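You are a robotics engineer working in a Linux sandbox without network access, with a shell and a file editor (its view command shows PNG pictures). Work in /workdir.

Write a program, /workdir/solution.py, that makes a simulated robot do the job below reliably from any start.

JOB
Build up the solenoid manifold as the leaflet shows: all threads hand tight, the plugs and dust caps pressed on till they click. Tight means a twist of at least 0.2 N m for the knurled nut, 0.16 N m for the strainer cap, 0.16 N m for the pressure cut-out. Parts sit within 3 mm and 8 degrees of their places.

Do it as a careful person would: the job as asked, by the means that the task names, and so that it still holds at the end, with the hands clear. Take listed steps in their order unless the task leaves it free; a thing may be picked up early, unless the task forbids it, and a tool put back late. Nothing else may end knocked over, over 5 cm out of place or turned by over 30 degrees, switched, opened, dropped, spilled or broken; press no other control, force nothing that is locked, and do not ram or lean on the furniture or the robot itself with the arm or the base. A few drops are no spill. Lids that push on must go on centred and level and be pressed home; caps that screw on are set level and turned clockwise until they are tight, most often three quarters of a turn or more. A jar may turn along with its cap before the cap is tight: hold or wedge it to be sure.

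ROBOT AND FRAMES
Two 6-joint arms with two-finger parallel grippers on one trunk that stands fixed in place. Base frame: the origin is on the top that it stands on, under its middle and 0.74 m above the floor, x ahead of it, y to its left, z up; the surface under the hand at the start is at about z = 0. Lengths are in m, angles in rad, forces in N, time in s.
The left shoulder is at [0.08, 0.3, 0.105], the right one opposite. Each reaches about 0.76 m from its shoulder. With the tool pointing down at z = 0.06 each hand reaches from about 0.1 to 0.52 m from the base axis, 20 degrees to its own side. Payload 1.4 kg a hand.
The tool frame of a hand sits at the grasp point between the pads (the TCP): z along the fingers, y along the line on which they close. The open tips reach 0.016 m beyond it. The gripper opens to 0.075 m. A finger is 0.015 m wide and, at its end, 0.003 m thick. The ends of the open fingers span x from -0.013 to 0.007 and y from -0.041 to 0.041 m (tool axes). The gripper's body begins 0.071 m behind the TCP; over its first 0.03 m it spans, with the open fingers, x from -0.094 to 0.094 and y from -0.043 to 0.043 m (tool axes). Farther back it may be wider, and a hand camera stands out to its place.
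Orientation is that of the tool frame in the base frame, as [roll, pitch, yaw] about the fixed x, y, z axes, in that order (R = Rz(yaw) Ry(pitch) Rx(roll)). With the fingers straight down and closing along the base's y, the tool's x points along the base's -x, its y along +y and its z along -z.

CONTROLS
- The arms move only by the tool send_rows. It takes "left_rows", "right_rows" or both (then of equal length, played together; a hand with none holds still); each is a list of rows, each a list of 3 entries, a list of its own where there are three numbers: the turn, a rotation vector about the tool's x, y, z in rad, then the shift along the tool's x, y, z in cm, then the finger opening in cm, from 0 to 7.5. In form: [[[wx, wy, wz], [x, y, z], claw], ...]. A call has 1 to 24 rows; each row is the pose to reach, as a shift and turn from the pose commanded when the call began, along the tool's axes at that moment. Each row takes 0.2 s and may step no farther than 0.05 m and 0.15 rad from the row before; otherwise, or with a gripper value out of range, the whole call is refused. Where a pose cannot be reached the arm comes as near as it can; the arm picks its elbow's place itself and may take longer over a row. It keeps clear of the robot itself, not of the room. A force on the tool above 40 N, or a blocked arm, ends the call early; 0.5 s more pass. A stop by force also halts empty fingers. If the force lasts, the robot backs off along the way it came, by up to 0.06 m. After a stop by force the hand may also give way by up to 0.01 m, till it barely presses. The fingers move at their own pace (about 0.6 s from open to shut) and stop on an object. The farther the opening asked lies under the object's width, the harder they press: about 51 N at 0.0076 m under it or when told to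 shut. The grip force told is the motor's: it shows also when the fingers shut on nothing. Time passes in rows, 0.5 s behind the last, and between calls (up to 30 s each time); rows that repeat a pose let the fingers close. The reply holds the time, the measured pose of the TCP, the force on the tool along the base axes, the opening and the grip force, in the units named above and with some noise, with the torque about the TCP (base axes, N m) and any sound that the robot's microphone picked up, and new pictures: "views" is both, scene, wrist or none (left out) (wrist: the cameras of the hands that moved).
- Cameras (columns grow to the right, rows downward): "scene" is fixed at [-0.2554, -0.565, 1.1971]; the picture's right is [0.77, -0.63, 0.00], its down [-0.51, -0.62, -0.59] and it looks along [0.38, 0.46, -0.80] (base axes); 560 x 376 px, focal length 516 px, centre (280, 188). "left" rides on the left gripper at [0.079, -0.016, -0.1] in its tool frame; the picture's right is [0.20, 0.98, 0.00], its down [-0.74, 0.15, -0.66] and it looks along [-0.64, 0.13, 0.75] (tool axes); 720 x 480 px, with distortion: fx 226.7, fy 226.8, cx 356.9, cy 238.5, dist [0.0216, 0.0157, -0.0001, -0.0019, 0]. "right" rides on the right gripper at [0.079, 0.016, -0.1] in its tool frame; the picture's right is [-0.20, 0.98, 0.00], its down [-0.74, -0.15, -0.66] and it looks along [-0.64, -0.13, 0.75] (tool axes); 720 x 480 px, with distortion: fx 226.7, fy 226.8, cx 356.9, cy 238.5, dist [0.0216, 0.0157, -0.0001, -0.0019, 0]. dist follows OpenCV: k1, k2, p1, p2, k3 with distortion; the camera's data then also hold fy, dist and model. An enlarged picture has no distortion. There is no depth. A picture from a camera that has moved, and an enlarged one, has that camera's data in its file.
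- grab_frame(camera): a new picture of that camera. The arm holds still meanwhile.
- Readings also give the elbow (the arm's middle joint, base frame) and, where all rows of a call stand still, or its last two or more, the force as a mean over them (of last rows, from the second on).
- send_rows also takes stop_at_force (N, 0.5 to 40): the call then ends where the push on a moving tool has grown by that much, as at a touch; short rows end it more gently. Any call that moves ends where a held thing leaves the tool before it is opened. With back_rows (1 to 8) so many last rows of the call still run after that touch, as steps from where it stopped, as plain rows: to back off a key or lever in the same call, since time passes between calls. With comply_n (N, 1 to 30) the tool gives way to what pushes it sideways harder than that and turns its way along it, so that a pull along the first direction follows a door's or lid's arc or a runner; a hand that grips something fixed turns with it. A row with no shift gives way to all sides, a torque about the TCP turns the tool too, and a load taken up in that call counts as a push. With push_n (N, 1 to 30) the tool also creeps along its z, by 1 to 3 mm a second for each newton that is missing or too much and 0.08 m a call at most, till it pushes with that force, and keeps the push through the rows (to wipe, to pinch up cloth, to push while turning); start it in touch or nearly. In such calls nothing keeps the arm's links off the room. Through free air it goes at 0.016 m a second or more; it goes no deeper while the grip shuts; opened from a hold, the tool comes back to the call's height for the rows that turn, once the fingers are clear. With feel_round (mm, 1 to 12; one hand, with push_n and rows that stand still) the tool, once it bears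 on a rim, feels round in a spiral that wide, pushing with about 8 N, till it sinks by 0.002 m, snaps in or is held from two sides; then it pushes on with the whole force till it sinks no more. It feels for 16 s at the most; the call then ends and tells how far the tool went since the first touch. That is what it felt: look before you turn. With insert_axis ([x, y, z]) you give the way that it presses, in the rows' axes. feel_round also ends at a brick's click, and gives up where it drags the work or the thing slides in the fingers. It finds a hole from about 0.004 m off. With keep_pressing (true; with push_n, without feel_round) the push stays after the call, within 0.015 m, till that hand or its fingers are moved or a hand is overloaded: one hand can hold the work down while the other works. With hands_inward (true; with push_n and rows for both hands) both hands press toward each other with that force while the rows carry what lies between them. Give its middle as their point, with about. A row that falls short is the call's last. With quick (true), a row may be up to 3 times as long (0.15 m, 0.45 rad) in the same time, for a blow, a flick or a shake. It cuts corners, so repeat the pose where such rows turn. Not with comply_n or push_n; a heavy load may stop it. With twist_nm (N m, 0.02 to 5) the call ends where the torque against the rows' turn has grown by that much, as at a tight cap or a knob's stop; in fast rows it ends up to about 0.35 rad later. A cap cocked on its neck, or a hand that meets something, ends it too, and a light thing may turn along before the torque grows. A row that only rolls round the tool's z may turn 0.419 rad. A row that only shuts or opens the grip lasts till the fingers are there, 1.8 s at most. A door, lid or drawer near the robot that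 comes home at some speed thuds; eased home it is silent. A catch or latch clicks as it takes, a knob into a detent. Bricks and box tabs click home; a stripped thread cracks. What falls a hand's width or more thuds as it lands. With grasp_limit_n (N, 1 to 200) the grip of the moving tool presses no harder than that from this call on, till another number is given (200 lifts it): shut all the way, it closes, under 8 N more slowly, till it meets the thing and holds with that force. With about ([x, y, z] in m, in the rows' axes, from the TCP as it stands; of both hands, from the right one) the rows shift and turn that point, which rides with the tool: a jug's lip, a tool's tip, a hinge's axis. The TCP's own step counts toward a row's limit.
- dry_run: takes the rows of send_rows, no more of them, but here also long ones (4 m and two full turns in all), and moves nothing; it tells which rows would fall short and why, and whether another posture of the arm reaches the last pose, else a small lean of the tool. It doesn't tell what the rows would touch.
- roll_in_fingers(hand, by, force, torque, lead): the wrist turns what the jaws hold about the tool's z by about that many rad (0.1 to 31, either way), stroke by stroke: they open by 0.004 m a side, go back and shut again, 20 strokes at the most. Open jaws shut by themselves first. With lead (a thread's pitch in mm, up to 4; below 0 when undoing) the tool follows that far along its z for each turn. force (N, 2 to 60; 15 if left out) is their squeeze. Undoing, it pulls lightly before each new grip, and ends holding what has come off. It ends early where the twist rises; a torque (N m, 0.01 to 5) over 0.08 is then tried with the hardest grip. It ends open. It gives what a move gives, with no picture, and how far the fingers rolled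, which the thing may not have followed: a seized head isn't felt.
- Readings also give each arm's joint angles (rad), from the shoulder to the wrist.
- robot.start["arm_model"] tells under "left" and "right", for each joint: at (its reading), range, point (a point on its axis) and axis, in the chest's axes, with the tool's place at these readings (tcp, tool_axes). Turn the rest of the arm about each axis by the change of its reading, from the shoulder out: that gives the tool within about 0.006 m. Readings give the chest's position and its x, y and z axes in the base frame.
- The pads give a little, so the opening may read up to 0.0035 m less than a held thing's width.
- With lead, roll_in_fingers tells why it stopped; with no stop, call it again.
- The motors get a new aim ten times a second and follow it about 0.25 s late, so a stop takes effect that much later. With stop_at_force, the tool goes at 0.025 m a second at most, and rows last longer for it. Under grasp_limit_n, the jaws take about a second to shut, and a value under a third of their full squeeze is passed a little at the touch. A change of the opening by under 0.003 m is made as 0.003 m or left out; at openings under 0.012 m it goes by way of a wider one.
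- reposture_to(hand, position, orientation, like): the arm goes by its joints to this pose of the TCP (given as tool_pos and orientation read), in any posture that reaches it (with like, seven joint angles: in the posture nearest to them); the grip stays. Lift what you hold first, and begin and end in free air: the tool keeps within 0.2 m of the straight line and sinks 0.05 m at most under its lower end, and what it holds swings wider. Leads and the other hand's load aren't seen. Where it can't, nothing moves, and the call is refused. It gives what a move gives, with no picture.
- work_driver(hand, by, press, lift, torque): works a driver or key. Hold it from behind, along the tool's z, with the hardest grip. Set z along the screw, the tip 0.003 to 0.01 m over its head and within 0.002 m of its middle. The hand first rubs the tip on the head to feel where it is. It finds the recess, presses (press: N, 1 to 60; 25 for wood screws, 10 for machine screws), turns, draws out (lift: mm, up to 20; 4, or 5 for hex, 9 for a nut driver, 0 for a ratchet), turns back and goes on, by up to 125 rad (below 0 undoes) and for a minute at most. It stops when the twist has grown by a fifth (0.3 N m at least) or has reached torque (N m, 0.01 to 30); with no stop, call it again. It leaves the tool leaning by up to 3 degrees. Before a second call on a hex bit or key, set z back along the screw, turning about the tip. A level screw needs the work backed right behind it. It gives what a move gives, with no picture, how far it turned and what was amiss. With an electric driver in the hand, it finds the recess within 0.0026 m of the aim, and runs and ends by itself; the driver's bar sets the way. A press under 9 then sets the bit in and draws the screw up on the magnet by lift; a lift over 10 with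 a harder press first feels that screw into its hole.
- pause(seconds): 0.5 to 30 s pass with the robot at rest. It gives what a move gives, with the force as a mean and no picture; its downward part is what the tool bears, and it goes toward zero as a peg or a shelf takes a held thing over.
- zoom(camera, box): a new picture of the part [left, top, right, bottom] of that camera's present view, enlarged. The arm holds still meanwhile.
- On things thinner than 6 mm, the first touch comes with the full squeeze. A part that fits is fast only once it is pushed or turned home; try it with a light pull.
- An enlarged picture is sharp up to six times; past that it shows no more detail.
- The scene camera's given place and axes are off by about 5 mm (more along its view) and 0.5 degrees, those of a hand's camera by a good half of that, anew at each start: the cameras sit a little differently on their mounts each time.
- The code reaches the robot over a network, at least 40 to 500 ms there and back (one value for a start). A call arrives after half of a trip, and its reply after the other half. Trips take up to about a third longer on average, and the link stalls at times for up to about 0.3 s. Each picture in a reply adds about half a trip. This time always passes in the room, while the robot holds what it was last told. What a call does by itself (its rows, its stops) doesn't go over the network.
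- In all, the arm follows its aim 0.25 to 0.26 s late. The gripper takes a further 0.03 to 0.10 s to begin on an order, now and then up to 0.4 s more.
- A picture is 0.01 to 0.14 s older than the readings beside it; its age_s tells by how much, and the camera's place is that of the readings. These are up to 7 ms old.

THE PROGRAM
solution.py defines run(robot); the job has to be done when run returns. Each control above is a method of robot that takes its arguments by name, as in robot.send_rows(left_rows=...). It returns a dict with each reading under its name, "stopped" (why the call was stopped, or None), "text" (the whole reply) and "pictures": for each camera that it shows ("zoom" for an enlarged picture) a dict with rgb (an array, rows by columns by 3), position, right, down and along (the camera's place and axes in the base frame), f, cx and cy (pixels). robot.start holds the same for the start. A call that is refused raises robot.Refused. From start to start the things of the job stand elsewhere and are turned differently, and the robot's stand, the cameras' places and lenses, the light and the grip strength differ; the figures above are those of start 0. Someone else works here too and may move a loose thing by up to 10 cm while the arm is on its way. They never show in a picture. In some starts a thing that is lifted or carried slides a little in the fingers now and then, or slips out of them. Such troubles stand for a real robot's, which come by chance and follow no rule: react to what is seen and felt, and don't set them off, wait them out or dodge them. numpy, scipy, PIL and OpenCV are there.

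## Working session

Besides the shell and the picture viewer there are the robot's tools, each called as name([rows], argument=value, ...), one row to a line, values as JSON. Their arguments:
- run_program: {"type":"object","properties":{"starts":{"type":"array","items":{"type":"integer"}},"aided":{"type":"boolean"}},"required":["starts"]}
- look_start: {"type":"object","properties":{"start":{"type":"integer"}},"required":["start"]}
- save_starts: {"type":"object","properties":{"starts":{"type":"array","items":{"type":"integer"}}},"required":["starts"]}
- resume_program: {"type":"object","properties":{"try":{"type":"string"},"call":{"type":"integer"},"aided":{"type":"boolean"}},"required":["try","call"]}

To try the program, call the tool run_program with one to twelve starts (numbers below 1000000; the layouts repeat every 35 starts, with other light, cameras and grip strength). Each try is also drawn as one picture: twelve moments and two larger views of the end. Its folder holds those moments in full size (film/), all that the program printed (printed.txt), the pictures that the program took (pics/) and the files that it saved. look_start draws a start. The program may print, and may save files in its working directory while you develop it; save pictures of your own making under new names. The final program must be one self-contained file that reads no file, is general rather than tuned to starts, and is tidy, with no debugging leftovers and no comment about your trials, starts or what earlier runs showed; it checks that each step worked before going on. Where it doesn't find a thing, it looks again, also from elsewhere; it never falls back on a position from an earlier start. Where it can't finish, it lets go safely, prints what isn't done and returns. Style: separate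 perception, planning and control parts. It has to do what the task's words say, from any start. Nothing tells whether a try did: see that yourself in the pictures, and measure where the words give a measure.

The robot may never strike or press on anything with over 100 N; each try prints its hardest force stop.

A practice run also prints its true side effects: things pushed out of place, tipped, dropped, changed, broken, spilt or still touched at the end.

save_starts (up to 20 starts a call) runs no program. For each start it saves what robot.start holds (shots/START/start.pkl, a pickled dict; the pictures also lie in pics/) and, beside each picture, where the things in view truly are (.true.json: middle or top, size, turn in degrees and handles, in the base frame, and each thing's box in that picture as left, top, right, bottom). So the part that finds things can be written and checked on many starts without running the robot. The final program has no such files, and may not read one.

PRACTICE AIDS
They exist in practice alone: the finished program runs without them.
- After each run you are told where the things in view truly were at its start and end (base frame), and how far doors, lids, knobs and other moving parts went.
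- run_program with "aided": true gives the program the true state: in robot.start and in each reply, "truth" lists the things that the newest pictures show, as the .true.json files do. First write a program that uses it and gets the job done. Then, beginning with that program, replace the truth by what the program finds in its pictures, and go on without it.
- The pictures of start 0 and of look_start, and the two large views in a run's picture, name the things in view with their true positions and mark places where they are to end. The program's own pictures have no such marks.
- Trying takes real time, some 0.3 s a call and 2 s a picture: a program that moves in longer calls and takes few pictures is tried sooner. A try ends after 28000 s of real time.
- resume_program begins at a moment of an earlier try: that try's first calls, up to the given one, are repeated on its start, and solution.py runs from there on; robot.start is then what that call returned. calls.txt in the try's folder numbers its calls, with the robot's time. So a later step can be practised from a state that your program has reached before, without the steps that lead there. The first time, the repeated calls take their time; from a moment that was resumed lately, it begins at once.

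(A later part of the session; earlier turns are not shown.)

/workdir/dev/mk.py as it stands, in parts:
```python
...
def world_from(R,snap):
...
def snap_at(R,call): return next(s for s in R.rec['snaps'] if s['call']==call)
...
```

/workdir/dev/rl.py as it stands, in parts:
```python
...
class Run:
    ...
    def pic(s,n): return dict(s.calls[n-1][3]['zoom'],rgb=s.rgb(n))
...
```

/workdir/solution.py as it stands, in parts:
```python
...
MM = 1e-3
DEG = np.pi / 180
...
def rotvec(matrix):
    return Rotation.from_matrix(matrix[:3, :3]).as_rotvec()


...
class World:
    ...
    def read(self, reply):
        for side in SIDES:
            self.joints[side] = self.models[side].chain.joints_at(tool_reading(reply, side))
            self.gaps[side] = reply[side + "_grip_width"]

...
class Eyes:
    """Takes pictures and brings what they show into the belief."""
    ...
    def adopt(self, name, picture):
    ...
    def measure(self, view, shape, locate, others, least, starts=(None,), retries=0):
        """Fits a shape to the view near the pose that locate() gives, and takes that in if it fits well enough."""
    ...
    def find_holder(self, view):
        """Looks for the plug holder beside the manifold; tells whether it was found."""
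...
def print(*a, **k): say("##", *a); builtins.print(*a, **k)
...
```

```bash
cd /workdir && ./build.sh && sed -n 150,315p src/f_world.py && sed -n 1,135p src/j_job.py && cat dev/rl.py && ls runs/053_start24 runs/053_start24/pics | head -40
```

```text
2816 solution.py
        """The standard deviation (m) of where a hand is among the things."""
        tool = self.pose(self.manifold).inverse() @ self.origin(side) if self.manifold.parent else self.origin(side)
        return np.sqrt(np.trace(self.belief.spread(tool)[:3, :3]))


def model_error(view, frame, shape):
    """The covariance of the error that an imperfect model leaves in a fit: mostly along the line of sight."""
    offset = apply(frame, shape.middle) - frame[:3, 3]
    sight = frame[:3, 3] + offset - view.eye
    share, turn = (0.008, 0.8 * DEG) if shape.radius < 0.06 else (0.0015, 0.08 * DEG)
    across = 0.1 * MM + 0.2 / view.scale(view.eye + sight)
    return spread_of([across, across, across + (0.04 if shape.soft else share) * np.linalg.norm(sight)], turn,
                     pose(turn=turn_between(Z, unit(sight))), offset)


def resting_spread(frame, kind, shift=30 * MM, turn=20 * DEG, flat=True):
    """The covariance of the pose of a part that rests on a level surface, or leans on something if not flat."""
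    rise, tilt = (0.3 * MM, 0.3 * DEG) if flat else (2 * MM, 14 * DEG)
    turns = [tilt, tilt, turn]
    if kind.turned:
        turns[2 if abs(frame[2, 2]) > 0.7 else 0] = 0.3 * DEG
    return spread_of([shift, shift, rise], turns, pose(turn=heading(frame[:, 2]) * Z), frame[:3, :3] @ kind.hull.middle)


def grip_spread(frame, shift, turn):
    """The covariance of the pose of a part in the hand, which can slide and swivel between the pads."""
    return spread_of([shift, 0.15 * MM, shift], [0.5 * DEG, turn, 0.5 * DEG], about=TIP / 2 * Z - frame[:3, 3])


def resting_frames(kind, place, rests, pace=15):
    """The poses in which a part can rest at a place."""
    return [pose(place, yaw * DEG * Z) @ rest for rest in rests
            for yaw in ([0] if kind.turned and abs(rest[2, 2]) > 0.99 else range(0, 360, pace))]


class Eyes:
    """Takes pictures and brings what they show into the belief."""

    def __init__(self, robot, world):
        self.robot, self.world, self.belief = robot, world, world.belief
        self.lenses = {name: View(picture) for name, picture in robot.start["pictures"].items()}

    def camera(self, name, joints=None):
        if name == "scene":
            return self.belief.pose("scene")
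        return self.world.models[name].camera(self.world.joints[name] if joints is None else joints)

    def take(self, name, point=None, span=None):
        """A picture from a camera: all that it sees, or a span (m) about a point."""
        lens = self.lenses[name]
        lens.camera, centre, size = self.camera(name).frame, lens.size / 2, lens.size * 1.0
        if point is not None:
            size *= np.clip(span * lens.scale(point) / size[0], 1 / 6, 1)
            centre = np.clip(lens.project(point), size / 2, lens.size - size / 2)
        return self.zoom(name, centre - size / 2, centre + size / 2)

    def tiles(self, name, count):
        """Enlarged pictures, count by count, that cover all that a camera sees."""
        size = self.lenses[name].size / count
        return [self.zoom(name, size * cell, size * cell + size) for cell in itertools.product(range(count), repeat=2)]

    def zoom(self, name, low, high):
        reply = self.robot.zoom(camera=name, box=[round(float(edge), 3) for edge in (*low, *high)])
        return self.adopt(name, reply["pictures"]["zoom"])

    def adopt(self, name, picture):
        view, lens = View(picture), self.lenses[name]
        view.name, view.joints = name, None
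        if name == "scene":
            view.aim = inv(self.world.scene_camera) @ view.camera
        else:
            model = self.world.models[name]
            view.joints = self.world.joints[name]
            view.aim = inv(model.chain.forward(view.joints) @ model.mount) @ view.camera
            model.forget(view.joints)
        self.refresh(view)
        view.weigh_wood(self.world.bodies(), lens.wood)
        lens.wood = 0.7 * lens.wood + 0.3 * view.wood
        lens.white = view.white = np.maximum(lens.white, view.white)
        return view

    def viewpoint(self, view):
        return self.camera(view.name, view.joints) @ Uncertain(view.aim)

    def refresh(self, view):
        view.camera = self.viewpoint(view).frame
        view.robot = [body for side in SIDES for body in self.world.arm_bodies(side)
                      if side != view.name or body.shape not in (HAND, LIMB_SHAPES[4])]
        if view.name in SIDES:
            view.robot.append(Body(PALM, self.world.origin(view.name).frame))

    def expectation(self, view, locate):
        """A function that gives a pose as it would appear if the view's camera were where it is now thought to be."""
        camera = Uncertain(view.camera)
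        return lambda: camera @ (self.viewpoint(view).inverse() @ locate())

    def doubt(self, view, thing):
        """How far (m) from its expected place a thing may appear."""
        spread = self.belief.spread(self.expectation(view, lambda: self.world.pose(thing))())
        return 3 * np.sqrt(np.trace(spread[:3, :3]))

    def measure(self, view, shape, locate, others, least, starts=(None,), retries=0):
        """Fits a shape to the view near the pose that locate() gives, and takes that in if it fits well enough."""
        self.refresh(view)
        predict = self.expectation(view, locate)
        body = Body(shape, predict().frame)
        floor = model_error(view, body.frame, shape)
        spread = self.belief.spread(predict()) + floor
        reach = np.clip(2.5 * np.sqrt(np.trace(spread[:3, :3])) * view.scale(body.middle), 6, 50)
        best = best_fit(view, body, others, spread, reach, least + 0.1, starts, retries)
        step = difference(best.frame, body.frame)
        surprise = step @ np.linalg.solve(spread, step)
        if best.quality < least or best.count < 30 or surprise > 40:
            return False
        soften = np.linalg.inv(np.eye(6) + best.information @ floor)
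        self.belief.observe(predict, best.frame, soften @ best.information, soften @ np.linalg.solve(spread, step))
        self.refresh(view)
        return True

    def measure_thing(self, view, thing, least=0.4, **options):
        world = self.world
        return self.measure(view, thing.shape, lambda: world.pose(thing), world.bodies(thing), least, **options)

    def measure_fingers(self, view):
        """Learns how a hand's camera sits from the fingers in its picture."""
        shape, side = finger_shape(round(self.world.gaps[view.name] / MM, 1)), view.name
        self.refresh(view)
        return self.measure(view, shape, lambda: self.world.origin(side), [], 0.45, retries=5)

    def find_manifold(self, view):
        """Looks for the manifold anywhere that it can stand before the robot."""
        matches = []
        for y in (-0.3, -0.15, 0, 0.15, 0.3):
            frames = [shifted(STRAIGHT_AHEAD, y * Y) @ pose(turn=yaw * DEG * Z) for yaw in range(-60, 61, 5)]
            if view.inside(view.project(frames[0][:3, 3]), -40):
                matches += match(view, MANIFOLD, frames, self.world.bodies(), 0.13)[:2]
        for found in sorted(matches, key=lambda found: -found.gain)[:4]:
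            self.world.put(self.world.manifold, "bench", found.frame, spread_of([0.03, 0.03, 0], [0, 0, 6 * DEG]))
            if self.measure_thing(view, self.world.manifold, 0.45, starts=[None, found.frame], retries=4):
                return True
            self.world.manifold.parent = None
        return False

    def find_leaflet(self, view, least):
        """Looks for the leaflet behind the manifold, unless it has been found; it has to fit with a least quality."""
        world = self.world
        if not world.leaflet.parent:
            world.put(world.leaflet, "manifold", LEAFLET_PLACE, spread_of([0.07, 0.02, 0.004], [DEG, 0, 8 * DEG]))
            starts = [world.frame(world.leaflet) @ pose((x * MM, y * MM, 0), yaw * DEG * Z)
                      for x, y, yaw in itertools.product(range(-140, 141, 35), (-20, 0, 20), range(-16, 17, 4))]
            if not self.measure_thing(view, world.leaflet, least, starts=starts):
                world.leaflet.parent = None

    def find_holder(self, view):
        """Looks for the plug holder beside the manifold, across its length and then along; tells if it is found."""
        world, holder, frame = self.world, self.world.holder, HOLDER_PLACE
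        across = [pose(y * MM * Y, yaw * DEG * Z) for y in range(-98, 99, 14) for yaw in range(-24, 25, 4)]
        along = [pose(x * MM * X) for x in range(-99, 100, 9)]
        for least, offsets in ((0.3, across), (0.7, along)):
            world.put(holder, "manifold", frame, spread_of([0.04, 0.04, 1 * MM], [DEG, DEG, 10 * DEG]))
            starts = [world.frame(holder) @ offset for offset in offsets]
            if not self.measure(view, HOLDER_RELIEF, lambda: world.pose(holder), world.bodies(holder), least, starts):
                holder.parent = None
                return False
            frame = self.belief.values[holder]
        return True
# =====================================================================================================================
# The job: looking round, handling the parts, and the order of work
# =====================================================================================================================


class Scout:
    """Takes the cameras to where they see what is needed."""

    NEAR, FAR = (0.06, 0.09, 0.12), (0.14, 0.18, 0.22)

    def __init__(self, robot, world):
        self.robot, self.world, self.eyes = robot, world, Eyes(robot, world)
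        self.finder, self.arms = Finder(self.eyes), {}
        self.arms.update({side: Arm(robot, world, side, self.arms) for side in SIDES})

    def park(self, *sides):
        for side in sides:
            if np.abs(self.arms[side].joints - PARKED).max() > 0.1:
                self.arms[side].travel(PARKED)

    def arm(self, side):
        """An arm to work with, once the other is out of its way."""
        self.park(other_side(side))
        return self.arms[side]

    def look_with(self, side, point, distances, near, without=None):
        """Brings an empty hand's camera to where it sees a point; tells whether there is such a place."""
        for joints in itertools.islice(viewpoints(self.world, side, point, distances, near, without), 4):
            with contextlib.suppress(Trouble):
                self.arm(side).travel(joints, WIDEST)
                return True
        return False

    def look_at(self, point, distances, without=None, span=None, roll=0.0):
        """A picture of a point, or None, from the nearer hand that can get there; roll asks for another side."""
        for side in sorted(SIDES, key=lambda side: np.linalg.norm(point[:2] - self.world.models[side].chain.base)):
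            near = self.arms[side].joints.copy()
            near[5] -= np.copysign(roll, near[5])
            if self.look_with(side, point, distances, near, without):
                return self.eyes.take(side, point if span else None, span)
        return None

    def prepare(self):
        """Finds the manifold and what stands by it, learns the arms' errors from it, and looks for the parts."""
        world, eyes = self.world, self.eyes
        for view in self.overviews():
            if eyes.find_manifold(view):
                eyes.find_leaflet(view, 0.85)
                break
        else:
            raise Trouble("the manifold is not to be found")
        self.park(*SIDES)
        for least in (0.75, 0.5):
            eyes.find_leaflet(eyes.take("scene"), least)
        eyes.measure_thing(eyes.take("scene", world.frame(world.manifold)[:3, 3], 0.5), world.manifold)
        for side in SIDES:
            self.calibrate(side)
        self.locate_holder()
        self.search(lambda: not world.missing())

    def overviews(self):
        """Pictures of the bench before the robot: by the scene camera, again with the arms away, and by the hands."""
        ahead = STRAIGHT_AHEAD[:3, 3]
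        yield self.eyes.adopt("scene", self.robot.start["pictures"]["scene"])
        self.park(*SIDES)
        yield self.eyes.take("scene", ahead, 1.0)
        yield from filter(None, (self.look_at(ahead + y * Y, (0.3, 0.35)) for y in (0.2, -0.2, 0)))

    def locate_holder(self):
        """Looks for the plug holder with the scene camera and, if need be, with a hand from two sides."""
        place = (self.world.frame(self.world.manifold) @ HOLDER_PLACE)[:3, 3]
        self.park(*SIDES)
        closer = (self.look_at(place, self.FAR, span=0.6, roll=roll) for roll in (0, 1.5))
        for view in itertools.chain([self.eyes.take("scene", place, 0.5)], filter(None, closer)):
            if self.eyes.find_holder(view):
                break

    def calibrate(self, side):
        world, eyes = self.world, self.eyes
        for x, distances, roll in ((0, (0.2, 0.25, 0.3), 0), (-0.06, (0.1, 0.15, 0.2, 0.3), 1.2),
                                   (0.06, (0.1, 0.15, 0.2, 0.3), -1.2)):
            point = apply(world.frame(world.manifold), (x, 0, 0.04))
            near = np.r_[self.arms[side].joints[0], FOLDED[1:5], roll]
            if self.look_with(side, point, distances, near, world.manifold):
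                view = eyes.take(side)
                eyes.measure_fingers(view)
                eyes.measure_thing(view, world.manifold, retries=10)

    def search(self, content, thorough=False):
        """Looks for the missing parts from one place after another, until content() says that it may stop."""
        self.search_seats()
        sweeps = self.sweeps(thorough)
        while not content() and (sweep := next(sweeps, None)):
            self.finder.detect(list(filter(None, sweep[0])), perched=sweep[1])

    def sweeps(self, thorough):
        """Views of where parts were last, of the whole bench, of what is hidden or in doubt, and of all from near."""
        world, finder = self.world, self.finder
        places = [part.last_place for part in world.missing() if part.last_place is not None]
        centre = places[-1] if places else world.frame(world.manifold)[:3, 3]
        finder.restart()
        for place in places:
            yield [self.look_at(place, self.FAR)], False
        self.park(*SIDES)
        yield self.eyes.tiles("scene", 3), False
        for spot in itertools.islice(finder.spots(centre), 16):
            yield [self.look_at(spot, self.FAR)], False
        for place in finder.doubtful_places()[:4]:
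            yield [self.look_at(place, self.NEAR)], True
        if thorough:
            self.locate_holder()
            for part in world.loose(centre):
                world.lose(part)
            finder.restart()
            for spot in itertools.islice(finder.spots(centre), 60):
                yield [self.look_at(spot, self.NEAR)], True

    def inspect(self, part, hold=None):
        """Measures a loose part and its neighbours from close by, if it can with the hand that is to take it."""
        world, middle = self.world, self.world.middle(part)
        if hold and self.look_with(hold.side, middle, self.NEAR, self.arms[hold.side].joints_for(hold.tool)[0], part):
            view = self.eyes.take(hold.side, middle, 0.2)
        else:
            view = self.look_at(middle, self.NEAR + self.FAR, part, 0.2)
        if view and not self.finder.confirm(view, part):
            raise Trouble(f"the {part.kind.name} is not where it was")
        for other in world.loose(middle, 0.08) if view else ():
            if other is not part:
                self.finder.check(view, other)
        if view and world.missing():
            self.finder.detect([view])

    def glance(self, side, part):
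        """Measures a part from where a hand is and gives the correction; one that has plainly moved is trouble."""
        planned = self.world.middle(part)
exec(open('/workdir/dev/lib2.py').read())
from PIL import Image
class Run:
    def __init__(s,d):
        s.d=d=glob.glob('/workdir/runs/'+d+'*')[0] if not os.path.isdir(d) else d
        s.rec=pickle.load(open(d+'/rec.pkl','rb')); s.calls=s.rec['calls']; s.fits=s.rec['fits']
        z=sorted(glob.glob(d+'/pics/*_zoom.png'),key=lambda f:int(os.path.basename(f).split('_')[0])); n=[i+1 for i,c in enumerate(s.calls) if c[0]=='zoom']
        s.files=dict(zip(n,z)); assert not z or len(n)<=len(z),(len(n),len(z))
    def rgb(s,n): return np.array(Image.open(s.files[n]).convert('RGB'))
    def pic(s,n): return dict(s.calls[n-1][3]['zoom'],rgb=s.rgb(n))
    def view(s,f):
        v=View(s.pic(f['call'])); v.camera=f['camera']; v.wood=f['wood']; v.white=f.get('white',np.full(3,255.)); return v
    def sheet(s,ns,out,cols=3,w=480):
        ims=[]
        for n in ns:
            im=s.rgb(n).copy(); cv2.putText(im,str(n),(5,30),0,1,(0,255,255),2); ims.append(im)
        mont(ims,out,cols,w)
SHAPES={k.name:k.shape for k in KINDS}; SHAPES.update(manifold=MANIFOLD,leaflet=LEAFLET)
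runs/053_start24:
calls.txt
film
film.png
log.txt
pics
printed.txt
rec.pkl
solution.py

runs/053_start24/pics:
000_left.json
000_left.png
000_right.json
000_right.png
000_scene.json
000_scene.png
004_zoom.json
004_zoom.png
005_zoom.json
005_zoom.png
006_zoom.json
006_zoom.png
009_zoom.json
009_zoom.png
013_zoom.json
013_zoom.png
016_zoom.json
016_zoom.png
019_zoom.json
019_zoom.png
021_zoom.json
021_zoom.png
022_zoom.json
022_zoom.png
025_zoom.json
025_zoom.png
```

```bash
cd /workdir && cat dev/rake_test.py | head -60; cat dev/logging_layer.py | head -90; grep -i "holder" runs/053_start*/log.txt runs/053_start*/printed.txt | cut -c1-220 | head -50; nproc
```

```text
def _held(self, r, t, view):
    f = self.world.belief.values[self.world.holder]
    print("holder", view.name, r, "q%.2f n%d" % (_FITS[-1]["quality"], _FITS[-1]["count"]), (f[:3, 3] / MM).round(), (rotvec(f) / DEG).round(1), "cpu %.0f" % t)
_wrap(Eyes, "find_holder", after=_held)
_wrap(Handler, "rake_in", before=lambda self, part, rake: print("rake", part.kind.name, (self.world.middle(part) / MM).round(), "tilt %.0f" % (np.arccos(-rake.tool[2, 2]) / DEG), (rake.pull / MM).round(), self.scout.robot.n))
def _build(self):
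    world, search = self.world, self.scout.search
    self.scout.search = lambda *a, **k: None
    self.scout.prepare()
    self.scout.search = search
    if heading(world.frame(world.manifold)[:, 0]) > -120 * DEG:
        self.scout.eyes.find_holder(list(itertools.islice(self.scout.holder_views(), 2))[-1])
        return
    search(lambda: not world.missing())
    for kind in (STRAINER_CAP, RED_COIL):
        part = next(p for p in world.parts if p.kind is kind)
        for _ in range(4):
            with contextlib.suppress(Trouble):
                self.handler.take_stock()
                if Router(world, part).best_hold(0): break
                self.handler.make_room(part, next(s for s in STEPS if s.kind is kind))
        print(kind.name, part.parent and (world.middle(part) / MM).round(), part.parent and world.frame(part)[2, 2].round(2))
Job.build = _build
Job.finish = lambda self: None

# ---- development logging ----
import sys, pickle, time, traceback, builtins, os
np.set_printoptions(precision=4, suppress=True, linewidth=200)
_LOG = open("log.txt", "w", buffering=1)
_REC, _FITS, _SNAPS, _SIGHTS = [], [], [], []
def say(*a): _LOG.write(" ".join(str(x) for x in a) + "\n")
def print(*a, **k): say("##", *a); builtins.print(*a, **k)
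def mmdeg(d): return " ".join("%.1f" % a for a in np.r_[d[:3] / MM, d[3:] / DEG])
def name_of(shape):
    return next((k.name for k in KINDS if k.shape is shape), "manifold" if shape is MANIFOLD else "leaflet" if shape is LEAFLET else "seal ring" if shape.soft else "fingers")
class Spy:
    def __init__(s, robot): s.r, s.start, s.n, s.clock, s.truth = robot, robot.start, 0, 0, []
    def __getattr__(s, name):
        f = getattr(s.r, name)
        if name == "Refused": return f
        def call(**kw):
            r = f(**kw); s.n += 1; s.clock = r.get("clock", s.clock)
            _REC.append((name, kw, {k: v for k, v in r.items() if k != "pictures"},
                         {c: {k: v for k, v in p.items() if k != "rgb"} for c, p in (r.get("pictures") or {}).items()}))
            if r.get("truth"): s.truth = r["truth"].get("things", []) if isinstance(r["truth"], dict) else r["truth"]
            side = "left" if "left_rows" in kw or kw.get("hand") == "left" else "right"
            if name not in ("zoom", "grab_frame", "dry_run"):
                extra = [l for l in r["text"].split("\n") if l.strip() and not l.lstrip().startswith(("left_", "right_", "clock", "chest", "left joints", "right joints", "stopped"))]
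                say("[%d %.0fs]" % (s.n, s.clock), name[:4], side[0], len(kw.get(side + "_rows", [])), {k: v for k, v in kw.items() if "rows" not in k} or "",
                    "gap %.1f" % (r[side + "_grip_width"] * 1000), "g", r[side + "_finger_force"], "F", r[side + "_contact_force"], "T", r[side + "_torque"], (r["stopped"] or "")[:90], " / ".join(extra)[:300])
            else: say("[%d]" % s.n, name, kw.get("camera"))
            return r
        return call
def snapshot(world):
    return dict(joints=dict(world.joints), gaps=dict(world.gaps), values={k: v.copy() for k, v in world.belief.values.items() if not isinstance(k, Thing)},
        things=[(name_of(t.shape), t.parent, world.frame(t)) for t in (world.manifold, world.leaflet, *world.parts) if t.parent])
def _note(self, view, shape, best, step, surprise):
    say("    fit", view.name, name_of(shape), "q%.2f n%d s%.1f |" % (best.quality, best.count, surprise), mmdeg(step))
    _FITS.append(dict(call=view.call, camera=view.camera, wood=view.wood, white=view.white, shape=name_of(shape), frame=best.frame, quality=best.quality, count=best.count, surprise=surprise, name=view.name, step=step,
        information=best.information, **{**snapshot(self.world), "all_joints": dict(self.world.joints), "joints": view.joints}))
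_best_fit = best_fit
def best_fit(view, body, others, spread, *a):
    best, caller = _best_fit(view, body, others, spread, *a), sys._getframe(1)
    if caller.f_code.co_name == "measure":
        step = difference(best.frame, body.frame)
        _note(caller.f_locals["self"], view, body.shape, best, step, step @ np.linalg.solve(spread, step))
    return best
def _wrap(cls, name, before=None, after=None):
    f = getattr(cls, name)
    def g(self, *a, **k):
        if before: before(self, *a, **k)
        t = time.process_time(); r = f(self, *a, **k)
        if after: after(self, r, time.process_time() - t, *a, **k)
        return r
    setattr(cls, name, g)
def _adopted(self, view, t, *a, **k):
    view.call = self.robot.n; _SNAPS.append(dict(call=view.call, name=view.name, camera=view.camera, wood=view.wood, white=view.white, **snapshot(self.world)))
_wrap(Eyes, "adopt", after=_adopted)
def _identified(self, f, t, view, place, *a, **k):
    say("    cand", view.call, (place[:2] * 1000).round(), f.kind.name, "up", f.frame[2, :3].round() + 0, "m%.0f q%.2f %s cpu %.1f" % (f.merit, f.quality, "" if f.flat else "LEAN", t))
    _SIGHTS.append(dict(call=view.call, place=place, kind=f.kind.name, frame=f.frame, merit=f.merit, quality=f.quality, flat=f.flat))
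_wrap(Finder, "identify", after=_identified)
_presence = presence
def presence(view, body, others):
    p = _presence(view, body, others); say("    presence", name_of(body.shape), "%.2f" % p); return p
_wrap(Arm, "glide", after=lambda self, r, t, tool, *a, **k: say("    miss", mmdeg(difference(self.tool, tool))))
_wrap(Arm, "travel", after=lambda self, r, t, goal, *a, **k: say("    arrive", ((self.joints - goal) * 1000).round(), "cpu %.1f" % t))
def _hold(h): return "%s(%.3f %.3f) t%d o%.0f c%.1f" % (h.side[0], *h.tool[:2, 3], np.arccos(-h.tool[2, 2].clip(-1, 1)) / DEG * np.sign(h.tool[2, 0]), (h.opening - h.grasp.width) * 500, h.cost) + (" s%.1f" % h.stroke if h.stroke else "")
_wrap(Router, "plan", after=lambda self, H, t, *a, **k: say("  plan", self.kind.name, "cpu %.1f" % t, " | ".join(map(_hold, H))))
for _c, _n in [(Scout, "inspect"), (Scout, "looks_seated")] + [(Handler, n) for n in ("grasp", "carry", "set_down", "fit_on", "clear", "make_room")]:
    _wrap(_c, _n, before=lambda self, *a, _n=_n, **k: (lambda part: say("==", _n, part.kind.name, part.parent and (self.world.middle(part) * 1000).round(1), "%.0fs" % self.eyes.robot.clock))(next(x for x in a if isinstance(x, Thing))))
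_wrap(Scout, "search", before=lambda self, *a, **k: say("== search", k, [p.kind.name for p in self.world.missing()]), after=lambda self, r, t, *a, **k: say("== searched; missing", [p.kind.name for p in self.world.missing()]))
def truth_near(robot, point):
    T = [t for t in robot.truth if "centre" in t and np.linalg.norm((np.array(t["centre"]) - point)[:2]) < 0.025 and t["centre"][2] > 0.03]
    return " ; ".join("%s %s y%s t%s %s" % (t["name"], t["centre"], t["yaw"], t["tilt"], t["foot_top_z"]) for t in T[-9:])
def _at(self, tag):
    f = inv(self.world.seat(self.step, 0)) @ self.arm.tool @ self.in_hand
    say("    AT", tag, (f[:3, 3] / MM).round(1), "tilt", (f[:2, 2] / DEG).round(1), "turn %.2f" % self.turn)
for _n in ("hover", "lower", "stir", "press", "stroke", "regrip", "poke"):
    _wrap(Seating, _n, before=(lambda self, *a, **k: _at(self, "caught")) if _n == "stir" else None, after=None if _n == "poke" else lambda self, r, t, *a, _n=_n, **k: _at(self, "%s %s" % (_n, "" if r is None else r)))
def _seated(self, r, t, side, part):
    f = self.world.belief.values[part]
    say("  SEATED", part.kind.name, r, (f[:3, 3] / MM).round(1), (rotvec(f) / DEG).round(1), "sd %.1f" % (np.sqrt(self.world.belief.spread(self.world.belief.pose(part))[2, 2]) / MM), "TRUTH", truth_near(self.robot, self.world.middle(part)))
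_wrap(Scout, "looks_seated", after=_seated)
_wrap(Job, "do", before=lambda self, step: say("#### step", STEPS.index(step) + 1, step.kind.name, "%.0fs" % self.scout.robot.clock), after=lambda self, r, t, step: (say("#### done", step.kind.name, r, "cpu %.0f" % t), dump(self)))
_wrap(Trouble, "__init__", before=lambda self, *a: say("!! TROUBLE", str(a[0])[:100], "<", " < ".join(f.name for f in traceback.extract_stack()[::-1] if f.name not in ("g", "<lambda>"))[:110]))
def dump(job):
    pickle.dump(dict(start=job.scout.robot.start, calls=_REC, fits=_FITS, snaps=_SNAPS, sights=_SIGHTS, end=snapshot(job.world)), open("rec.pkl", "wb"))
def run(robot):
    job = Job(Spy(robot))
    try:
        try: job.build()
        except Trouble as trouble: print(f"Gave up: {trouble}.")
        finally: job.finish()
runs/053_start0/log.txt:## holder scene True q1.00 n91 [322. -25.  -0.] [ 0.4 -0.1 -0.2] cpu 18
runs/053_start0/log.txt:## holder scene True q0.99 n92 [322. -25.  -0.] [ 0.4 -0.2 -0.3] cpu 18
runs/053_start20/log.txt:## holder scene True q0.93 n390 [308. -27.  -0.] [0.2 0.7 8.3] cpu 22
runs/053_start20/log.txt:## holder scene True q0.94 n391 [309. -27.  -0.] [0.2 0.6 8.2] cpu 22
runs/053_start24/log.txt:## holder scene True q0.93 n380 [328. -67.  -0.] [ 0.4  0.8 -2.7] cpu 21
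runs/053_start24/log.txt:## holder right True q0.80 n175 [264. -63.  -0.] [ 0.   0.4 -2.9] cpu 21
runs/053_start27/log.txt:## holder scene True q0.77 n407 [318. -89.  -0.] [ 0.1 -0.1 10.3] cpu 19
runs/053_start27/log.txt:## holder right True q0.92 n598 [322. -86.  -0.] [ 0.8  0.1 11. ] cpu 20
runs/053_start28/log.txt:## holder scene True q0.93 n401 [297. -32.  -0.] [0.2 0.6 4.3] cpu 20
runs/053_start63/log.txt:## holder scene True q0.90 n359 [297. -31.  -0.] [0.1 0.6 4.1] cpu 20
runs/053_start0/printed.txt:holder scene True q1.00 n91 [322. -25.  -0.] [ 0.4 -0.1 -0.2] cpu 18
runs/053_start0/printed.txt:holder scene True q0.99 n92 [322. -25.  -0.] [ 0.4 -0.2 -0.3] cpu 18
runs/053_start20/printed.txt:holder scene True q0.93 n390 [308. -27.  -0.] [0.2 0.7 8.3] cpu 22
runs/053_start20/printed.txt:holder scene True q0.94 n391 [309. -27.  -0.] [0.2 0.6 8.2] cpu 22
runs/053_start24/printed.txt:holder scene True q0.93 n380 [328. -67.  -0.] [ 0.4  0.8 -2.7] cpu 21
runs/053_start24/printed.txt:holder right True q0.80 n175 [264. -63.  -0.] [ 0.   0.4 -2.9] cpu 21
runs/053_start27/printed.txt:holder scene True q0.77 n407 [318. -89.  -0.] [ 0.1 -0.1 10.3] cpu 19
runs/053_start27/printed.txt:holder right True q0.92 n598 [322. -86.  -0.] [ 0.8  0.1 11. ] cpu 20
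runs/053_start28/printed.txt:holder scene True q0.93 n401 [297. -32.  -0.] [0.2 0.6 4.3] cpu 20
runs/053_start63/printed.txt:holder scene True q0.90 n359 [297. -31.  -0.] [0.1 0.6 4.1] cpu 20
2
```

```bash
cd /workdir && cat > dev/t_holder2.py <<'E'
exec(open('/workdir/dev/mk.py').read())
import sys,time
for d in sys.argv[1:]:
    R=Run('/workdir/runs/053_start'+d)
    log=open(R.d+'/log.txt').read().split('\n')
    calls=[]; last=None
    for l in log:
        if l.startswith('[') and 'zoom' in l: last=int(l[1:].split(']')[0])
        if l.startswith('## holder'): calls.append(last)
    for c in calls:
        snap=snap_at(R,c)
        if snap['name']=='scene' and c!=calls[0]: continue
        w=world_from(R,snap)
        class Rb: start=R.rec['start']
        E=Eyes(Rb,w); E.lenses[snap['name']].wood=snap['wood']; E.lenses[snap['name']].white=snap['white']
        v=E.adopt(snap['name'],R.pic(c))
        qs=[]; _b=best_fit
        def bf(*a,**k):
            r=_b(*a,**k); qs.append("q%.2f n%d"%(r.quality,r.count)); return r
        E.measure.__func__.__globals__['best_fit']=bf
        t=time.time(); ok=E.find_holder(v)
        E.measure.__func__.__globals__['best_fit']=_b
        f=w.belief.values[w.holder]
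        print(d,c,snap['name'],ok,qs,(f[:3,3]/MM).round(),(rotvec(f)/DEG).round(1),'%.0fs'%(time.time()-t),flush=True)
E
(timeout 200 python3 dev/t_holder2.py 0 24 28 > /tmp/h1.txt 2>&1 &) ; timeout 200 python3 dev/t_holder2.py 20 27 63 > /tmp/h2.txt 2>&1; sleep 3; cat /tmp/h1.txt /tmp/h2.txt; awk 'length>120' src/*.py; python3 tools/flakes.py solution.py | grep -v "unused local" | grep -v NUT
```

```text
0 21 scene True ['q0.99 n91', 'q1.00 n91'] [321. -25.  -0.] [ 0.8 -0.3 -0.3] 9s
24 16 scene True ['q0.93 n382', 'q0.91 n378'] [330. -66.  -0.] [ 0.6  0.5 -2.7] 10s
24 19 right True ['q0.88 n247', 'q0.89 n248'] [330. -67.  -1.] [-0.1 -0.3 -2.6] 10s
28 21 scene True ['q0.60 n399', 'q0.92 n408'] [299. -31.  -0.] [0.4 0.4 4.3] 10s
20 19 scene True ['q0.91 n392', 'q0.92 n380'] [310. -26.  -0.] [0.5 0.4 8.2] 11s
27 13 scene True ['q0.80 n402', 'q0.88 n403'] [317. -85.  -0.] [ 0.2 -0.5 10.3] 8s
27 16 right True ['q0.93 n598', 'q0.95 n480'] [257. -98.  -0.] [ 1.7  0.1 10.9] 9s
63 21 scene True ['q0.65 n362', 'q0.91 n362'] [299. -31.  -0.] [0.3 0.3 4.1] 10s
```

```bash
cd /workdir && sed -n 135,487p src/j_job.py
```

```text
        planned = self.world.middle(part)
        self.finder.check(self.eyes.take(side, planned, 0.17), part)
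        if part.parent is None or np.linalg.norm(self.world.middle(part) - planned) > 6 * MM:
            raise Trouble(f"the {part.kind.name} has moved")
        return self.world.middle(part) - planned

    def sight_held(self, side, part, step):
        """Measures how a part sits in the hand, and how it lies to a step's seat; tells whether it was seen."""
        world, eyes = self.world, self.eyes
        view = eyes.take(side, world.middle(part), 0.18)
        if step:
            eyes.measure_thing(view, world.manifold)
            for coil in COIL_STEPS:
                if world.mounted(coil) and (coil is step.base or coil.place == step.place):
                    eyes.measure_thing(view, world.mounted(coil))
        return self.finder.confirm_held(view, part)

    def seat_views(self, part, side=None):
        """Pictures of a part on its seat: from where a hand is, if one is named, and then from other sides."""
        middle = self.world.middle(part)
        if side:
            yield self.eyes.take(side, middle, 0.2)
        for rise in (10 * MM, 30 * MM):
            if view := self.look_at(middle + rise * Z, self.NEAR, part, 0.2, roll=1.5):
                yield view

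    def looks_seated(self, side, part):
        """Whether a part that was just put on is as low as it should be; one that is not there is trouble."""
        world, absent = self.world, False
        for view in self.seat_views(part, side):
            if self.finder.confirm_mounted(view, part):
                doubt = np.sqrt(world.belief.spread(world.belief.pose(part))[2, 2])
                return world.belief.values[part][2, 3] < (part.step.seat + 2.5) * MM + 2 * doubt
            absent |= self.finder.absent(view, part)
        if absent:
            world.lose(part)
            raise Trouble(f"the {part.kind.name} did not stay on its seat")
        return True

    def search_seat(self, part, step):
        """Looks whether a missing part has stayed behind on a step's seat."""
        self.world.mount(part, step, 4 * MM)
        if not any(self.finder.confirm_mounted(view, part) and self.finder.presence(view, part) > 0.2
                   for view in self.seat_views(part)):
            part.parent = part.step = None

    def search_seats(self):
        """Looks for the parts that went missing over a free seat."""
        world = self.world
        for part, step in itertools.product(world.missing(), STEPS):
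            if (part.kind is step.kind and part.last_place is not None and not world.mounted(step)
                    and np.linalg.norm(world.seat(step, 0)[:3, 3] - part.last_place) < 0.02):
                self.search_seat(part, step)

    def review(self):
        """Looks over the finished manifold; an outer part that is plainly gone counts as missing."""
        world = self.world
        for x in (HOUSING, 0, NIPPLE):
            view = self.look_at(apply(world.frame(world.manifold), np.array([x, 0, 120]) * MM), self.NEAR, span=0.3)
            if view and self.eyes.measure_thing(view, world.manifold):
                for part in world.parts:
                    if part.step and part.step.method != "slide":
                        self.finder.check(view, part)
        self.search_seats()


class Handler:
    """Moves parts about, one grasp, carry or set-down at a time, and plans anew after each."""

    def __init__(self, scout):
        self.scout, self.world, self.eyes, self.arms = scout, scout.world, scout.eyes, scout.arms
        self.failed_holds = []

    @contextlib.contextmanager
    def trying(self, hold):
        """The arm for a hold, which is noted if it leads to trouble."""
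        try:
            yield self.scout.arm(hold.side)
        except Trouble:
            self.failed_holds.append(hold)
            raise

    def next_hold(self, part, step):
        holds = Router(self.world, part, self.failed_holds).plan(step)
        if not holds and self.failed_holds:
            holds = Router(self.world, part).plan(step)
        if not holds:
            if step:
                self.make_room(part, step)
            raise Trouble(f"no hand can get at the {part.kind.name} and bring it to its place")
        return holds[0]

    def bring(self, part, step):
        """Makes one move toward a step's seat or, with no step, a free place; gives the hold once the part is there."""
        hold = self.next_hold(part, step)
        if part.parent == "bench":
            self.scout.inspect(part, hold)
            hold = self.next_hold(part, step)
        if part.parent not in SIDES:
            self.grasp(part, hold)
            if not hold.station.step or step.method == "slide":
                self.arms[hold.side].rise(HOVER)
                return None
        elif not self.carry(part, hold):
            return None
        elif not hold.station.step:
            self.set_down(part, hold)
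        return hold if hold.station.step is step else None

    def grasp(self, part, hold):
        """Comes down on a part, with a last look from just over it, and grips it."""
        world = self.world
        lift = max(hold.station.frame[2, 3] + hold.station.lift - world.frame(part)[2, 3], 15 * MM)

        def aim(height):
            frame = hold.station.frame if hold.station.step else world.frame(part)
            way = world.middle(part) - apply(frame, part.shape.middle) + height * Z
            return shifted(frame @ hold.spin @ hold.grasp.frame, way)

        with self.trying(hold) as arm:
            top = apply(world.frame(part), part.kind.hull.corners)[:, 2].max()
            clear = np.clip(top + 7 * MM - apply(aim(0), TIP * Z)[2], 15 * MM, lift)
            arm.travel(arm.joints_for(aim(lift))[0], hold.opening)
            for _ in range(2):
                self.scout.glance(arm.side, part)
                arm.settle(aim(clear), 1.5 * MM, tries=2)
            try:
                arm.settle(aim(3 * MM), 1.5 * MM, 0.008, 1)
                if arm.tool[2, 3] > aim(7 * MM)[2, 3]:
                    raise Trouble(f"the fingers do not get down beside the {part.kind.name}")
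                arm.settle(aim(0), 0.7 * MM, 0.004, 2)
                arm.grip(part.kind.squeeze)
                if not arm.holds(hold.grasp.width):
                    raise Trouble(f"the {part.kind.name} was not gripped well")
            except Trouble:
                arm.release(hold.opening)
                arm.rise(lift)
                raise
            world.attach(part, hold)

    def rake_in(self, part, rake):
        """Draws a part nearer with the shut fingers; it then has to be found afresh."""
        arm = self.scout.arm(rake.side)
        arm.grip(30)
        arm.travel(arm.joints_for(rake.over)[0])
        tool = shifted(rake.tool, self.scout.glance(arm.side, part))
        arm.settle(shifted(tool, 6 * MM * Z), 2 * MM, tries=2)
        self.world.lose(part)
        part.last_place += rake.pull
        arm.drag(tool, rake.pull, 5)

    def carry(self, part, hold):
        """Takes a held part to over a station; tells whether it still sits in the hand as planned."""
        world, step = self.world, hold.station.step
        with self.trying(hold) as arm:
            arm.travel(arm.joints_for(shifted(hold.tool, hold.station.lift * Z))[0])
            if step:
                self.eyes.measure_thing(self.eyes.take(arm.side), world.manifold, retries=4)
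                if step.base and world.mounted(step.base):
                    world.mount(world.mounted(step.base), step.base, 1 * MM)
            if not self.scout.sight_held(arm.side, part, step) and step and len(self.failed_holds) < 2:
                raise Trouble(f"the {part.kind.name} is not to be seen in the hand")
        return world.sits_as(part, hold.grasp)

    def set_down(self, part, hold):
        """Puts a held part on the bench; after several failures, it is let go wherever it touches."""
        frame = hold.station.frame
        tool = frame @ hold.spin @ inv(self.world.belief.values[part])
        with self.trying(hold) as arm:
            arm.settle(shifted(tool, 6 * MM * Z), 1.2 * MM, 0.008, 2)
            if arm.tool[2, 3] < tool[2, 3] + 11 * MM:
                arm.glide(shifted(tool, -2 * MM * Z), 0.003)
            elif len(self.failed_holds) < 4:
                arm.rise(HOVER)
                raise Trouble(f"the {part.kind.name} touches down too early")
            arm.release(hold.opening)
            frame = shifted(frame, -self.scout.finder.hovering(part.kind, frame) * Z)
            self.world.put(part, "bench", frame, resting_spread(frame, part.kind, 3 * MM, 5 * DEG))
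            arm.rise(HOVER)

    def fit_on(self, part, hold):
        """Puts a held part on its seat, fastens it and lets go; tells whether it felt or sounded home."""
        step = hold.station.step
        with self.trying(hold) as arm:
            seating = Seating(arm, part, hold)
            fresh = seating.height > step.mouth + 3
            try:
                if fresh:
                    seating.hover(6, 1 * MM)
                    self.scout.sight_held(arm.side, part, step)
                    seating.hover(3, 0.5 * MM)
                    seating.lower(max(step.mouth - 4, step.rest))
                    self.scout.sight_held(arm.side, part, step)
                    if not seating.entered():
                        raise Trouble(f"the {part.kind.name} has shifted between the fingers")
                seating.bring_down()
            except Trouble:
                arm.rise(max(step.mouth + 10 - seating.height, 5) * MM)
                raise
            try:
                home = step.method != "slide" and (seating.screw(fresh) if step.method == "screw" else seating.press())
            finally:
                seating.leave()
            return home or (step.method == "press" and seating.poke())

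    def take_stock(self):
        """Notices a part that has left a hand, and looks for what has newly gone missing."""
        world = self.world
        for side, arm in self.arms.items():
            if part := world.held(side):
                arm.grip(part.kind.squeeze)
                if arm.holds(part.grasp.width):
                    return
                world.lose(part)
        long_gone = sum(part.last_place is None for part in world.missing())
        if len(world.missing()) > long_gone:
            self.scout.search(lambda: len(world.missing()) <= long_gone)
            for part in world.missing():
                part.last_place = None

    def clear(self, part):
        """Takes a part to a free place on the bench."""
        for _ in range(6):
            with contextlib.suppress(Trouble):
                self.take_stock()
                if part.parent is None or self.bring(part, None):
                    return

    def empty_hands(self):
        for part in filter(None, map(self.world.held, SIDES)):
            self.clear(part)

    def make_room(self, part, step):
        """For a part that cannot be brought to its seat: looks closer, then rakes it in or clears away a neighbour."""
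        world = self.world
        self.empty_hands()
        if part.parent == "bench":
            self.scout.inspect(part)
        if not part.parent or Router(world, part).plan(step):
            return
        if rake := part.parent == "bench" and Router(world, part).rake():
            self.rake_in(part, rake)
        else:
            for other in world.loose(world.middle(part), 0.1) + world.loose(world.seat(step, 0)[:3, 3], 0.1):
                if other is not part and Router(world, other).best_hold(0):
                    self.clear(other)
                    break

    def clear_ahead(self, step):
        """Moves away loose parts near a step's seat that the parts which go on before them would wall in."""
        world = self.world
        for part in world.loose(world.seat(step, 0)[:3, 3], 0.11):
            last = max(number for number, other in enumerate(STEPS) if other.kind is part.kind)
            coming = [Body(other.kind.hull, world.seat(other, other.seat))
                      for other in STEPS[:last] if not world.mounted(other)]
            if part.parent == "bench" and coming:
                now, later = Router(world, part).pick_up(), Router(world, part, extra=coming).best_hold(0)
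                if now and (not later or later.cost > now.cost + 1):
                    self.clear(part)


class Job:
    """Takes the steps in their order, makes sure of each, and makes good what goes wrong."""

    MOVES, FITTINGS = 32, 5  # The most moves, good and bad, that one part gets, and the most tries at fastening it.

    def __init__(self, robot):
        self.world = World(robot.start)
        self.scout = Scout(robot, self.world)
        self.handler, self.unconfirmed = Handler(self.scout), []

    def build(self):
        self.scout.prepare()
        for _ in range(2):
            for step in STEPS:
                if not self.world.mounted(step) and not self.do(step):
                    self.unconfirmed.append(step)
            self.scout.review()
            if all(map(self.world.mounted, STEPS)):
                break

    def do(self, step):
        """Puts one part on; tells whether it is known to be home."""
        handler, part, felt, troubles = self.handler, None, [], []
        handler.failed_holds = []
        handler.clear_ahead(step)
        for _ in range(self.MOVES):
            part = self.choose(step, part)
            try:
                if step.method == "slide" and part.step is step and self.scout.looks_seated(None, part):
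                    return True
                if hold := handler.bring(part, step):
                    felt.append(handler.fit_on(part, hold))
                    seated = self.scout.looks_seated(hold.side, part)
                    if seated + sum(felt) >= (1 if step.method == "slide" else 2):
                        return True
                    if len(felt) >= self.FITTINGS:
                        break
                    if step.method == "press" and len(felt) % 2 == 0 and not any(felt):
                        handler.clear(part)  # It may be jammed askew, so it comes off and goes on afresh.
            except Trouble as trouble:
                troubles.append(trouble)
                felt = felt if self.world.mounted(step) else []
                if len(troubles) % 2 == 0:
                    handler.empty_hands()
        if not self.world.mounted(step):
            raise troubles[-1] if troubles else Trouble(f"the {step.kind.name} did not reach its seat")
        return False

    def choose(self, step, last):
        """The part to go on with: one that is in a hand, on the seat or last handled, else the nearest of its kind."""
        world = self.world

        def stock():
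            parts = [*map(world.held, SIDES), world.mounted(step), last, *world.loose(world.seat(step, 0)[:3, 3])]
            return [part for part in parts if part and part.parent and part.kind is step.kind]

        with contextlib.suppress(Trouble):
            self.handler.take_stock()
        if any(part and part.kind is not step.kind for part in map(world.held, SIDES)):
            raise Trouble("a part cannot be put down")
        if last and not last.parent:
            self.scout.search_seat(last, step)
        if not stock():
            self.scout.search(stock, thorough=True)
        if not stock():
            raise Trouble(f"no {step.kind.name} is to be found")
        return stock()[0]

    def finish(self):
        """Puts down what is still held, takes the hands away and tells what is not done."""
        self.handler.empty_hands()
        for side, arm in self.scout.arms.items():
            with contextlib.suppress(Trouble):
                if part := self.world.held(side):
                    arm.release(WIDEST)
                    self.world.lose(part)
                self.scout.park(side)
        for number, step in enumerate(STEPS, 1):
            if not self.world.mounted(step):
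                print(f"Not done: part {number}, the {step.kind.name}.")
            elif step in self.unconfirmed:
                print(f"Not known to be home: part {number}, the {step.kind.name}.")


def run(robot):
    job = Job(robot)
    try:
        job.build()
    except Trouble as trouble:
        print(f"Gave up: {trouble}.")
    finally:
        job.finish()
```

```bash
cd /workdir && grep -n "def best_fit" -A32 src/d_vision.py && grep -n "^def fit" -A60 src/d_vision.py | grep -n -i "quality\|merit\|gain" && sed -n 178,196p src/b_models.py
```

```text
200:def best_fit(view, body, others, spread, reach, enough, starts=(None,), retries=0):
201-    """The best of the fits from some starts, and from random ones as long as none is of enough quality."""
202-    fits = [fit(view, body, others, spread, reach if start is None else 10, start) for start in starts]
203-    while retries and max(found.quality for found in fits) < enough:
204-        start = nudged(body.frame, np.linalg.cholesky(spread) @ RANDOM.normal(size=6))
205-        fits.append(fit(view, body, others, spread, reach, start))
206-        retries -= 1
207-    best = max(fits, key=lambda found: found.quality * min(found.count, 60))
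208-    return fit(view, body, others, spread, 6, best.frame)
209-
210-
211-def evidence(one, other):
212-    """How much the edges that one fit has and another has not speak for it."""
213-    own = np.linalg.norm(one.pixels[:, None] - other.pixels, axis=2).min(1, initial=np.inf) > 2.5
214-    return (one.seen[own] - 0.3).sum() / (one.count + other.count + 1)
215-
216-
217-def explained(suits, expected):
218-    """For each cell of a grid, how well its colour suits a class that is expected in it or next to it."""
219-    return np.max([suits[c] * cv2.dilate(np.uint8(expected == c), np.ones((3, 3))) for c in np.unique(expected)], 0)
220-
221-
222-Match = collections.namedtuple("Match", "frame gain quality shown")
223-
224-
225-def match(view, shape, frames, others, reach):
226-    """Renders poses of a shape and slides them over the picture by up to reach (m); gives the best of each.
227-
228-    The gain is the area (square mm) that the shape explains better than the other bodies and the bench do."""
229-    middle = apply(frames[0], shape.middle)
230-    cell, half = shape.radius / 17, 21
231-    slide, pitch = int(reach / cell) + 1, cell * view.scale(middle)
232-    steps = np.arange(-half - slide, half + slide + 1) * pitch
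27:201-    """The best of the fits from some starts, and from random ones as long as none is of enough quality."""
29:203-    while retries and max(found.quality for found in fits) < enough:
33:207-    best = max(fits, key=lambda found: found.quality * min(found.count, 60))
48:222-Match = collections.namedtuple("Match", "frame gain quality shown")
54:228-    The gain is the area (square mm) that the shape explains better than the other bodies and the bench do."""
LEAFLET, LEAFLET_HULL, LEAFLET_ROOM = leaflet_shape(211, 0, 2), leaflet_shape(217, 4, 25), leaflet_shape(320, 30, 25)


def holder_solids(colour):
    """The plug holder: a bar with three collars."""
    walls = [((-16.3, -12.3), (-13.3, 13.3)), ((12.3, 16.3), (-13.3, 13.3)), ((-16.3, 16.3), (9.5, 13.3)),
             ((-16.3, 16.3), (-13.3, -9.5))]
    return [block((-95, 95), (-22, 22), (0, 14.3), colour),
            *[block(xs, ys, (14.3, 21.3), colour, at=(x, 0, 0)) for x in (-66, 0, 66) for xs, ys in walls]]


# The holder has the bench's colour, so it is told by its relief alone.
HOLDER = Shape(holder_solids(WOOD))
HOLDER_RELIEF = Shape([*holder_solids(ANY), block((-135, 135), (-62, 62), (-1, 0), ANY, sharp=False)])

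# About where the leaflet and the holder stand, seen from the manifold.
LEAFLET_PLACE, HOLDER_PLACE = pose((0.02, 0.172, 0)), pose((0.32, -0.03, 0))

# Where the manifold and the leaflet may stand before the robot, as long as they have not been found.
```

```bash
cd /workdir && cp solution.py /tmp/final_candidate_2.py && rm -rf /tmp/src_054 && cp -r src /tmp/src_054 && tail -12 solution.py
```

```text
            elif step in self.unconfirmed:
                print(f"Not known to be home: part {number}, the {step.kind.name}.")


def run(robot):
    job = Job(robot)
    try:
        job.build()
    except Trouble as trouble:
        print(f"Gave up: {trouble}.")
    finally:
        job.finish()
```

run_program(starts=[62,98])

```text
start 62: the program ran to its end; ended at 2197 s after 1169 calls; force stops 0; side effects: none; picture: runs/054_start62/film.png
truly, at the start (base frame, m): seal ring middle [0.085, 0.122, 0.004], turned -145.0 degrees; valve coil middle [0.192, -0.115, 0.02], turned -19.0 degrees; seal ring middle [0.113, 0.002, 0.004], turned -107.0 degrees; seal ring middle [0.393, -0.064, 0.004], turned 143.0 degrees; valve coil middle [0.294, 0.037, 0.02], turned 124.0 degrees; mesh strainer middle [0.464, -0.14, 0.024], turned -129.0 degrees; knurled nut middle [0.218, -0.349, 0.008], turned 137.0 degrees; coil plug middle [0.454, -0.497, 0.013], turned -179.0 degrees; knurled nut middle [0.274, -0.343, 0.008], turned 160.0 degrees; coil plug middle [0.321, -0.758, 0.013], turned -167.0 degrees; knurled nut middle [0.526, -0.653, 0.008], turned 100.0 degrees; coil plug middle [0.349, -0.607, 0.013], turned 120.0 degrees; strainer cap middle [0.48, -0.013, 0.014], turned -124.0 degrees; pressure cut-out middle [0.395, -0.75, 0.013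], turned 93.0 degrees; dust cap middle [0.511, -0.598, 0.008], turned 54.0 degrees; dust cap middle [0.231, -0.677, 0.008], turned 155.0 degrees
truly, at the end (base frame, m): valve coil middle [0.337, -0.224, 0.076], turned -84.0 degrees; valve coil middle [0.344, -0.295, 0.076], turned -85.0 degrees; valve coil middle [0.35, -0.367, 0.076], turned -85.0 degrees; knurled nut middle [0.36, -0.294, 0.104], turned -101.0 degrees; coil plug middle [0.308, -0.227, 0.086], turned -83.0 degrees; knurled nut middle [0.353, -0.223, 0.104], turned 9.0 degrees; coil plug middle [0.322, -0.37, 0.086], turned -84.0 degrees; knurled nut middle [0.367, -0.366, 0.104], turned -165.0 degrees; coil plug middle [0.315, -0.298, 0.086], turned -85.0 degrees; strainer cap middle [0.346, -0.147, 0.092], turned 69.0 degrees; pressure cut-out middle [0.374, -0.441, 0.088], turned -99.0 degrees; dust cap middle [0.408, -0.141, 0.064], turned 120.0 degrees; dust cap middle [0.436, -0.436, 0.064], turned 55.0 degrees; plug holder middle [0.303, -0.618, 0.011], turned -74.0 degrees

start 98: the program ran to its end; ended at 2888 s after 1319 calls; force stops 1, the hardest at 40 N; side effects: none; picture: runs/054_start98/film.png
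truly, at the start (base frame, m): seal ring middle [0.287, 0.303, 0.004], turned 123.0 degrees; valve coil middle [0.408, 0.332, 0.02], turned 67.0 degrees; seal ring middle [0.414, 0.609, 0.004], turned 167.0 degrees; valve coil middle [0.646, 0.443, 0.02], turned -174.0 degrees; seal ring middle [0.481, 0.395, 0.004], turned -119.0 degrees; valve coil middle [0.717, 0.595, 0.02], turned 156.0 degrees; mesh strainer middle [0.499, 0.615, 0.024], turned -23.0 degrees; knurled nut middle [0.233, 0.206, 0.008], turned 54.0 degrees; coil plug middle [0.151, 0.034, 0.015], turned 133.0 degrees; knurled nut middle [0.252, 0.137, 0.008], turned -15.0 degrees; coil plug middle [0.343, 0.197, 0.015], turned 137.0 degrees; knurled nut middle [-0.005, 0.097, 0.008], turned -148.0 degrees; coil plug middle [0.021, -0.084, 0.013], turned 93.0 degrees; strainer cap middle [0.739, 0.346, 0.014], turned 55.0 degrees; pressure cut-out middle [0.517, 0.156, 0.013], turned -161.0 degrees; dust cap middle [0.221, -0.234, 0.008], turned 109.0 degrees
truly, at the end (base frame, m): seal ring middle [0.406, 0.193, 0.052], turned 99.0 degrees; valve coil middle [0.443, 0.257, 0.076], turned -133.0 degrees; seal ring middle [0.358, 0.14, 0.052], turned 50.0 degrees; valve coil middle [0.394, 0.204, 0.076], turned -133.0 degrees; seal ring middle [0.455, 0.246, 0.052], turned 92.0 degrees; valve coil middle [0.346, 0.151, 0.076], turned -133.0 degrees; mesh strainer middle [0.507, 0.302, 0.076], turned -52.0 degrees; knurled nut middle [0.455, 0.246, 0.104], turned -163.0 degrees; coil plug middle [0.373, 0.224, 0.086], turned -133.0 degrees; knurled nut middle [0.406, 0.193, 0.104], turned 178.0 degrees; coil plug middle [0.422, 0.277, 0.086], turned -132.0 degrees; knurled nut middle [0.358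, 0.14, 0.104], turned 2.0 degrees; coil plug middle [0.324, 0.171, 0.086], turned -133.0 degrees; strainer cap middle [0.507, 0.302, 0.092], turned 115.0 degrees; pressure cut-out middle [0.306, 0.084, 0.088], turned -5.0 degrees; dust cap middle [0.552, 0.26, 0.064], turned -173.0 degrees
```

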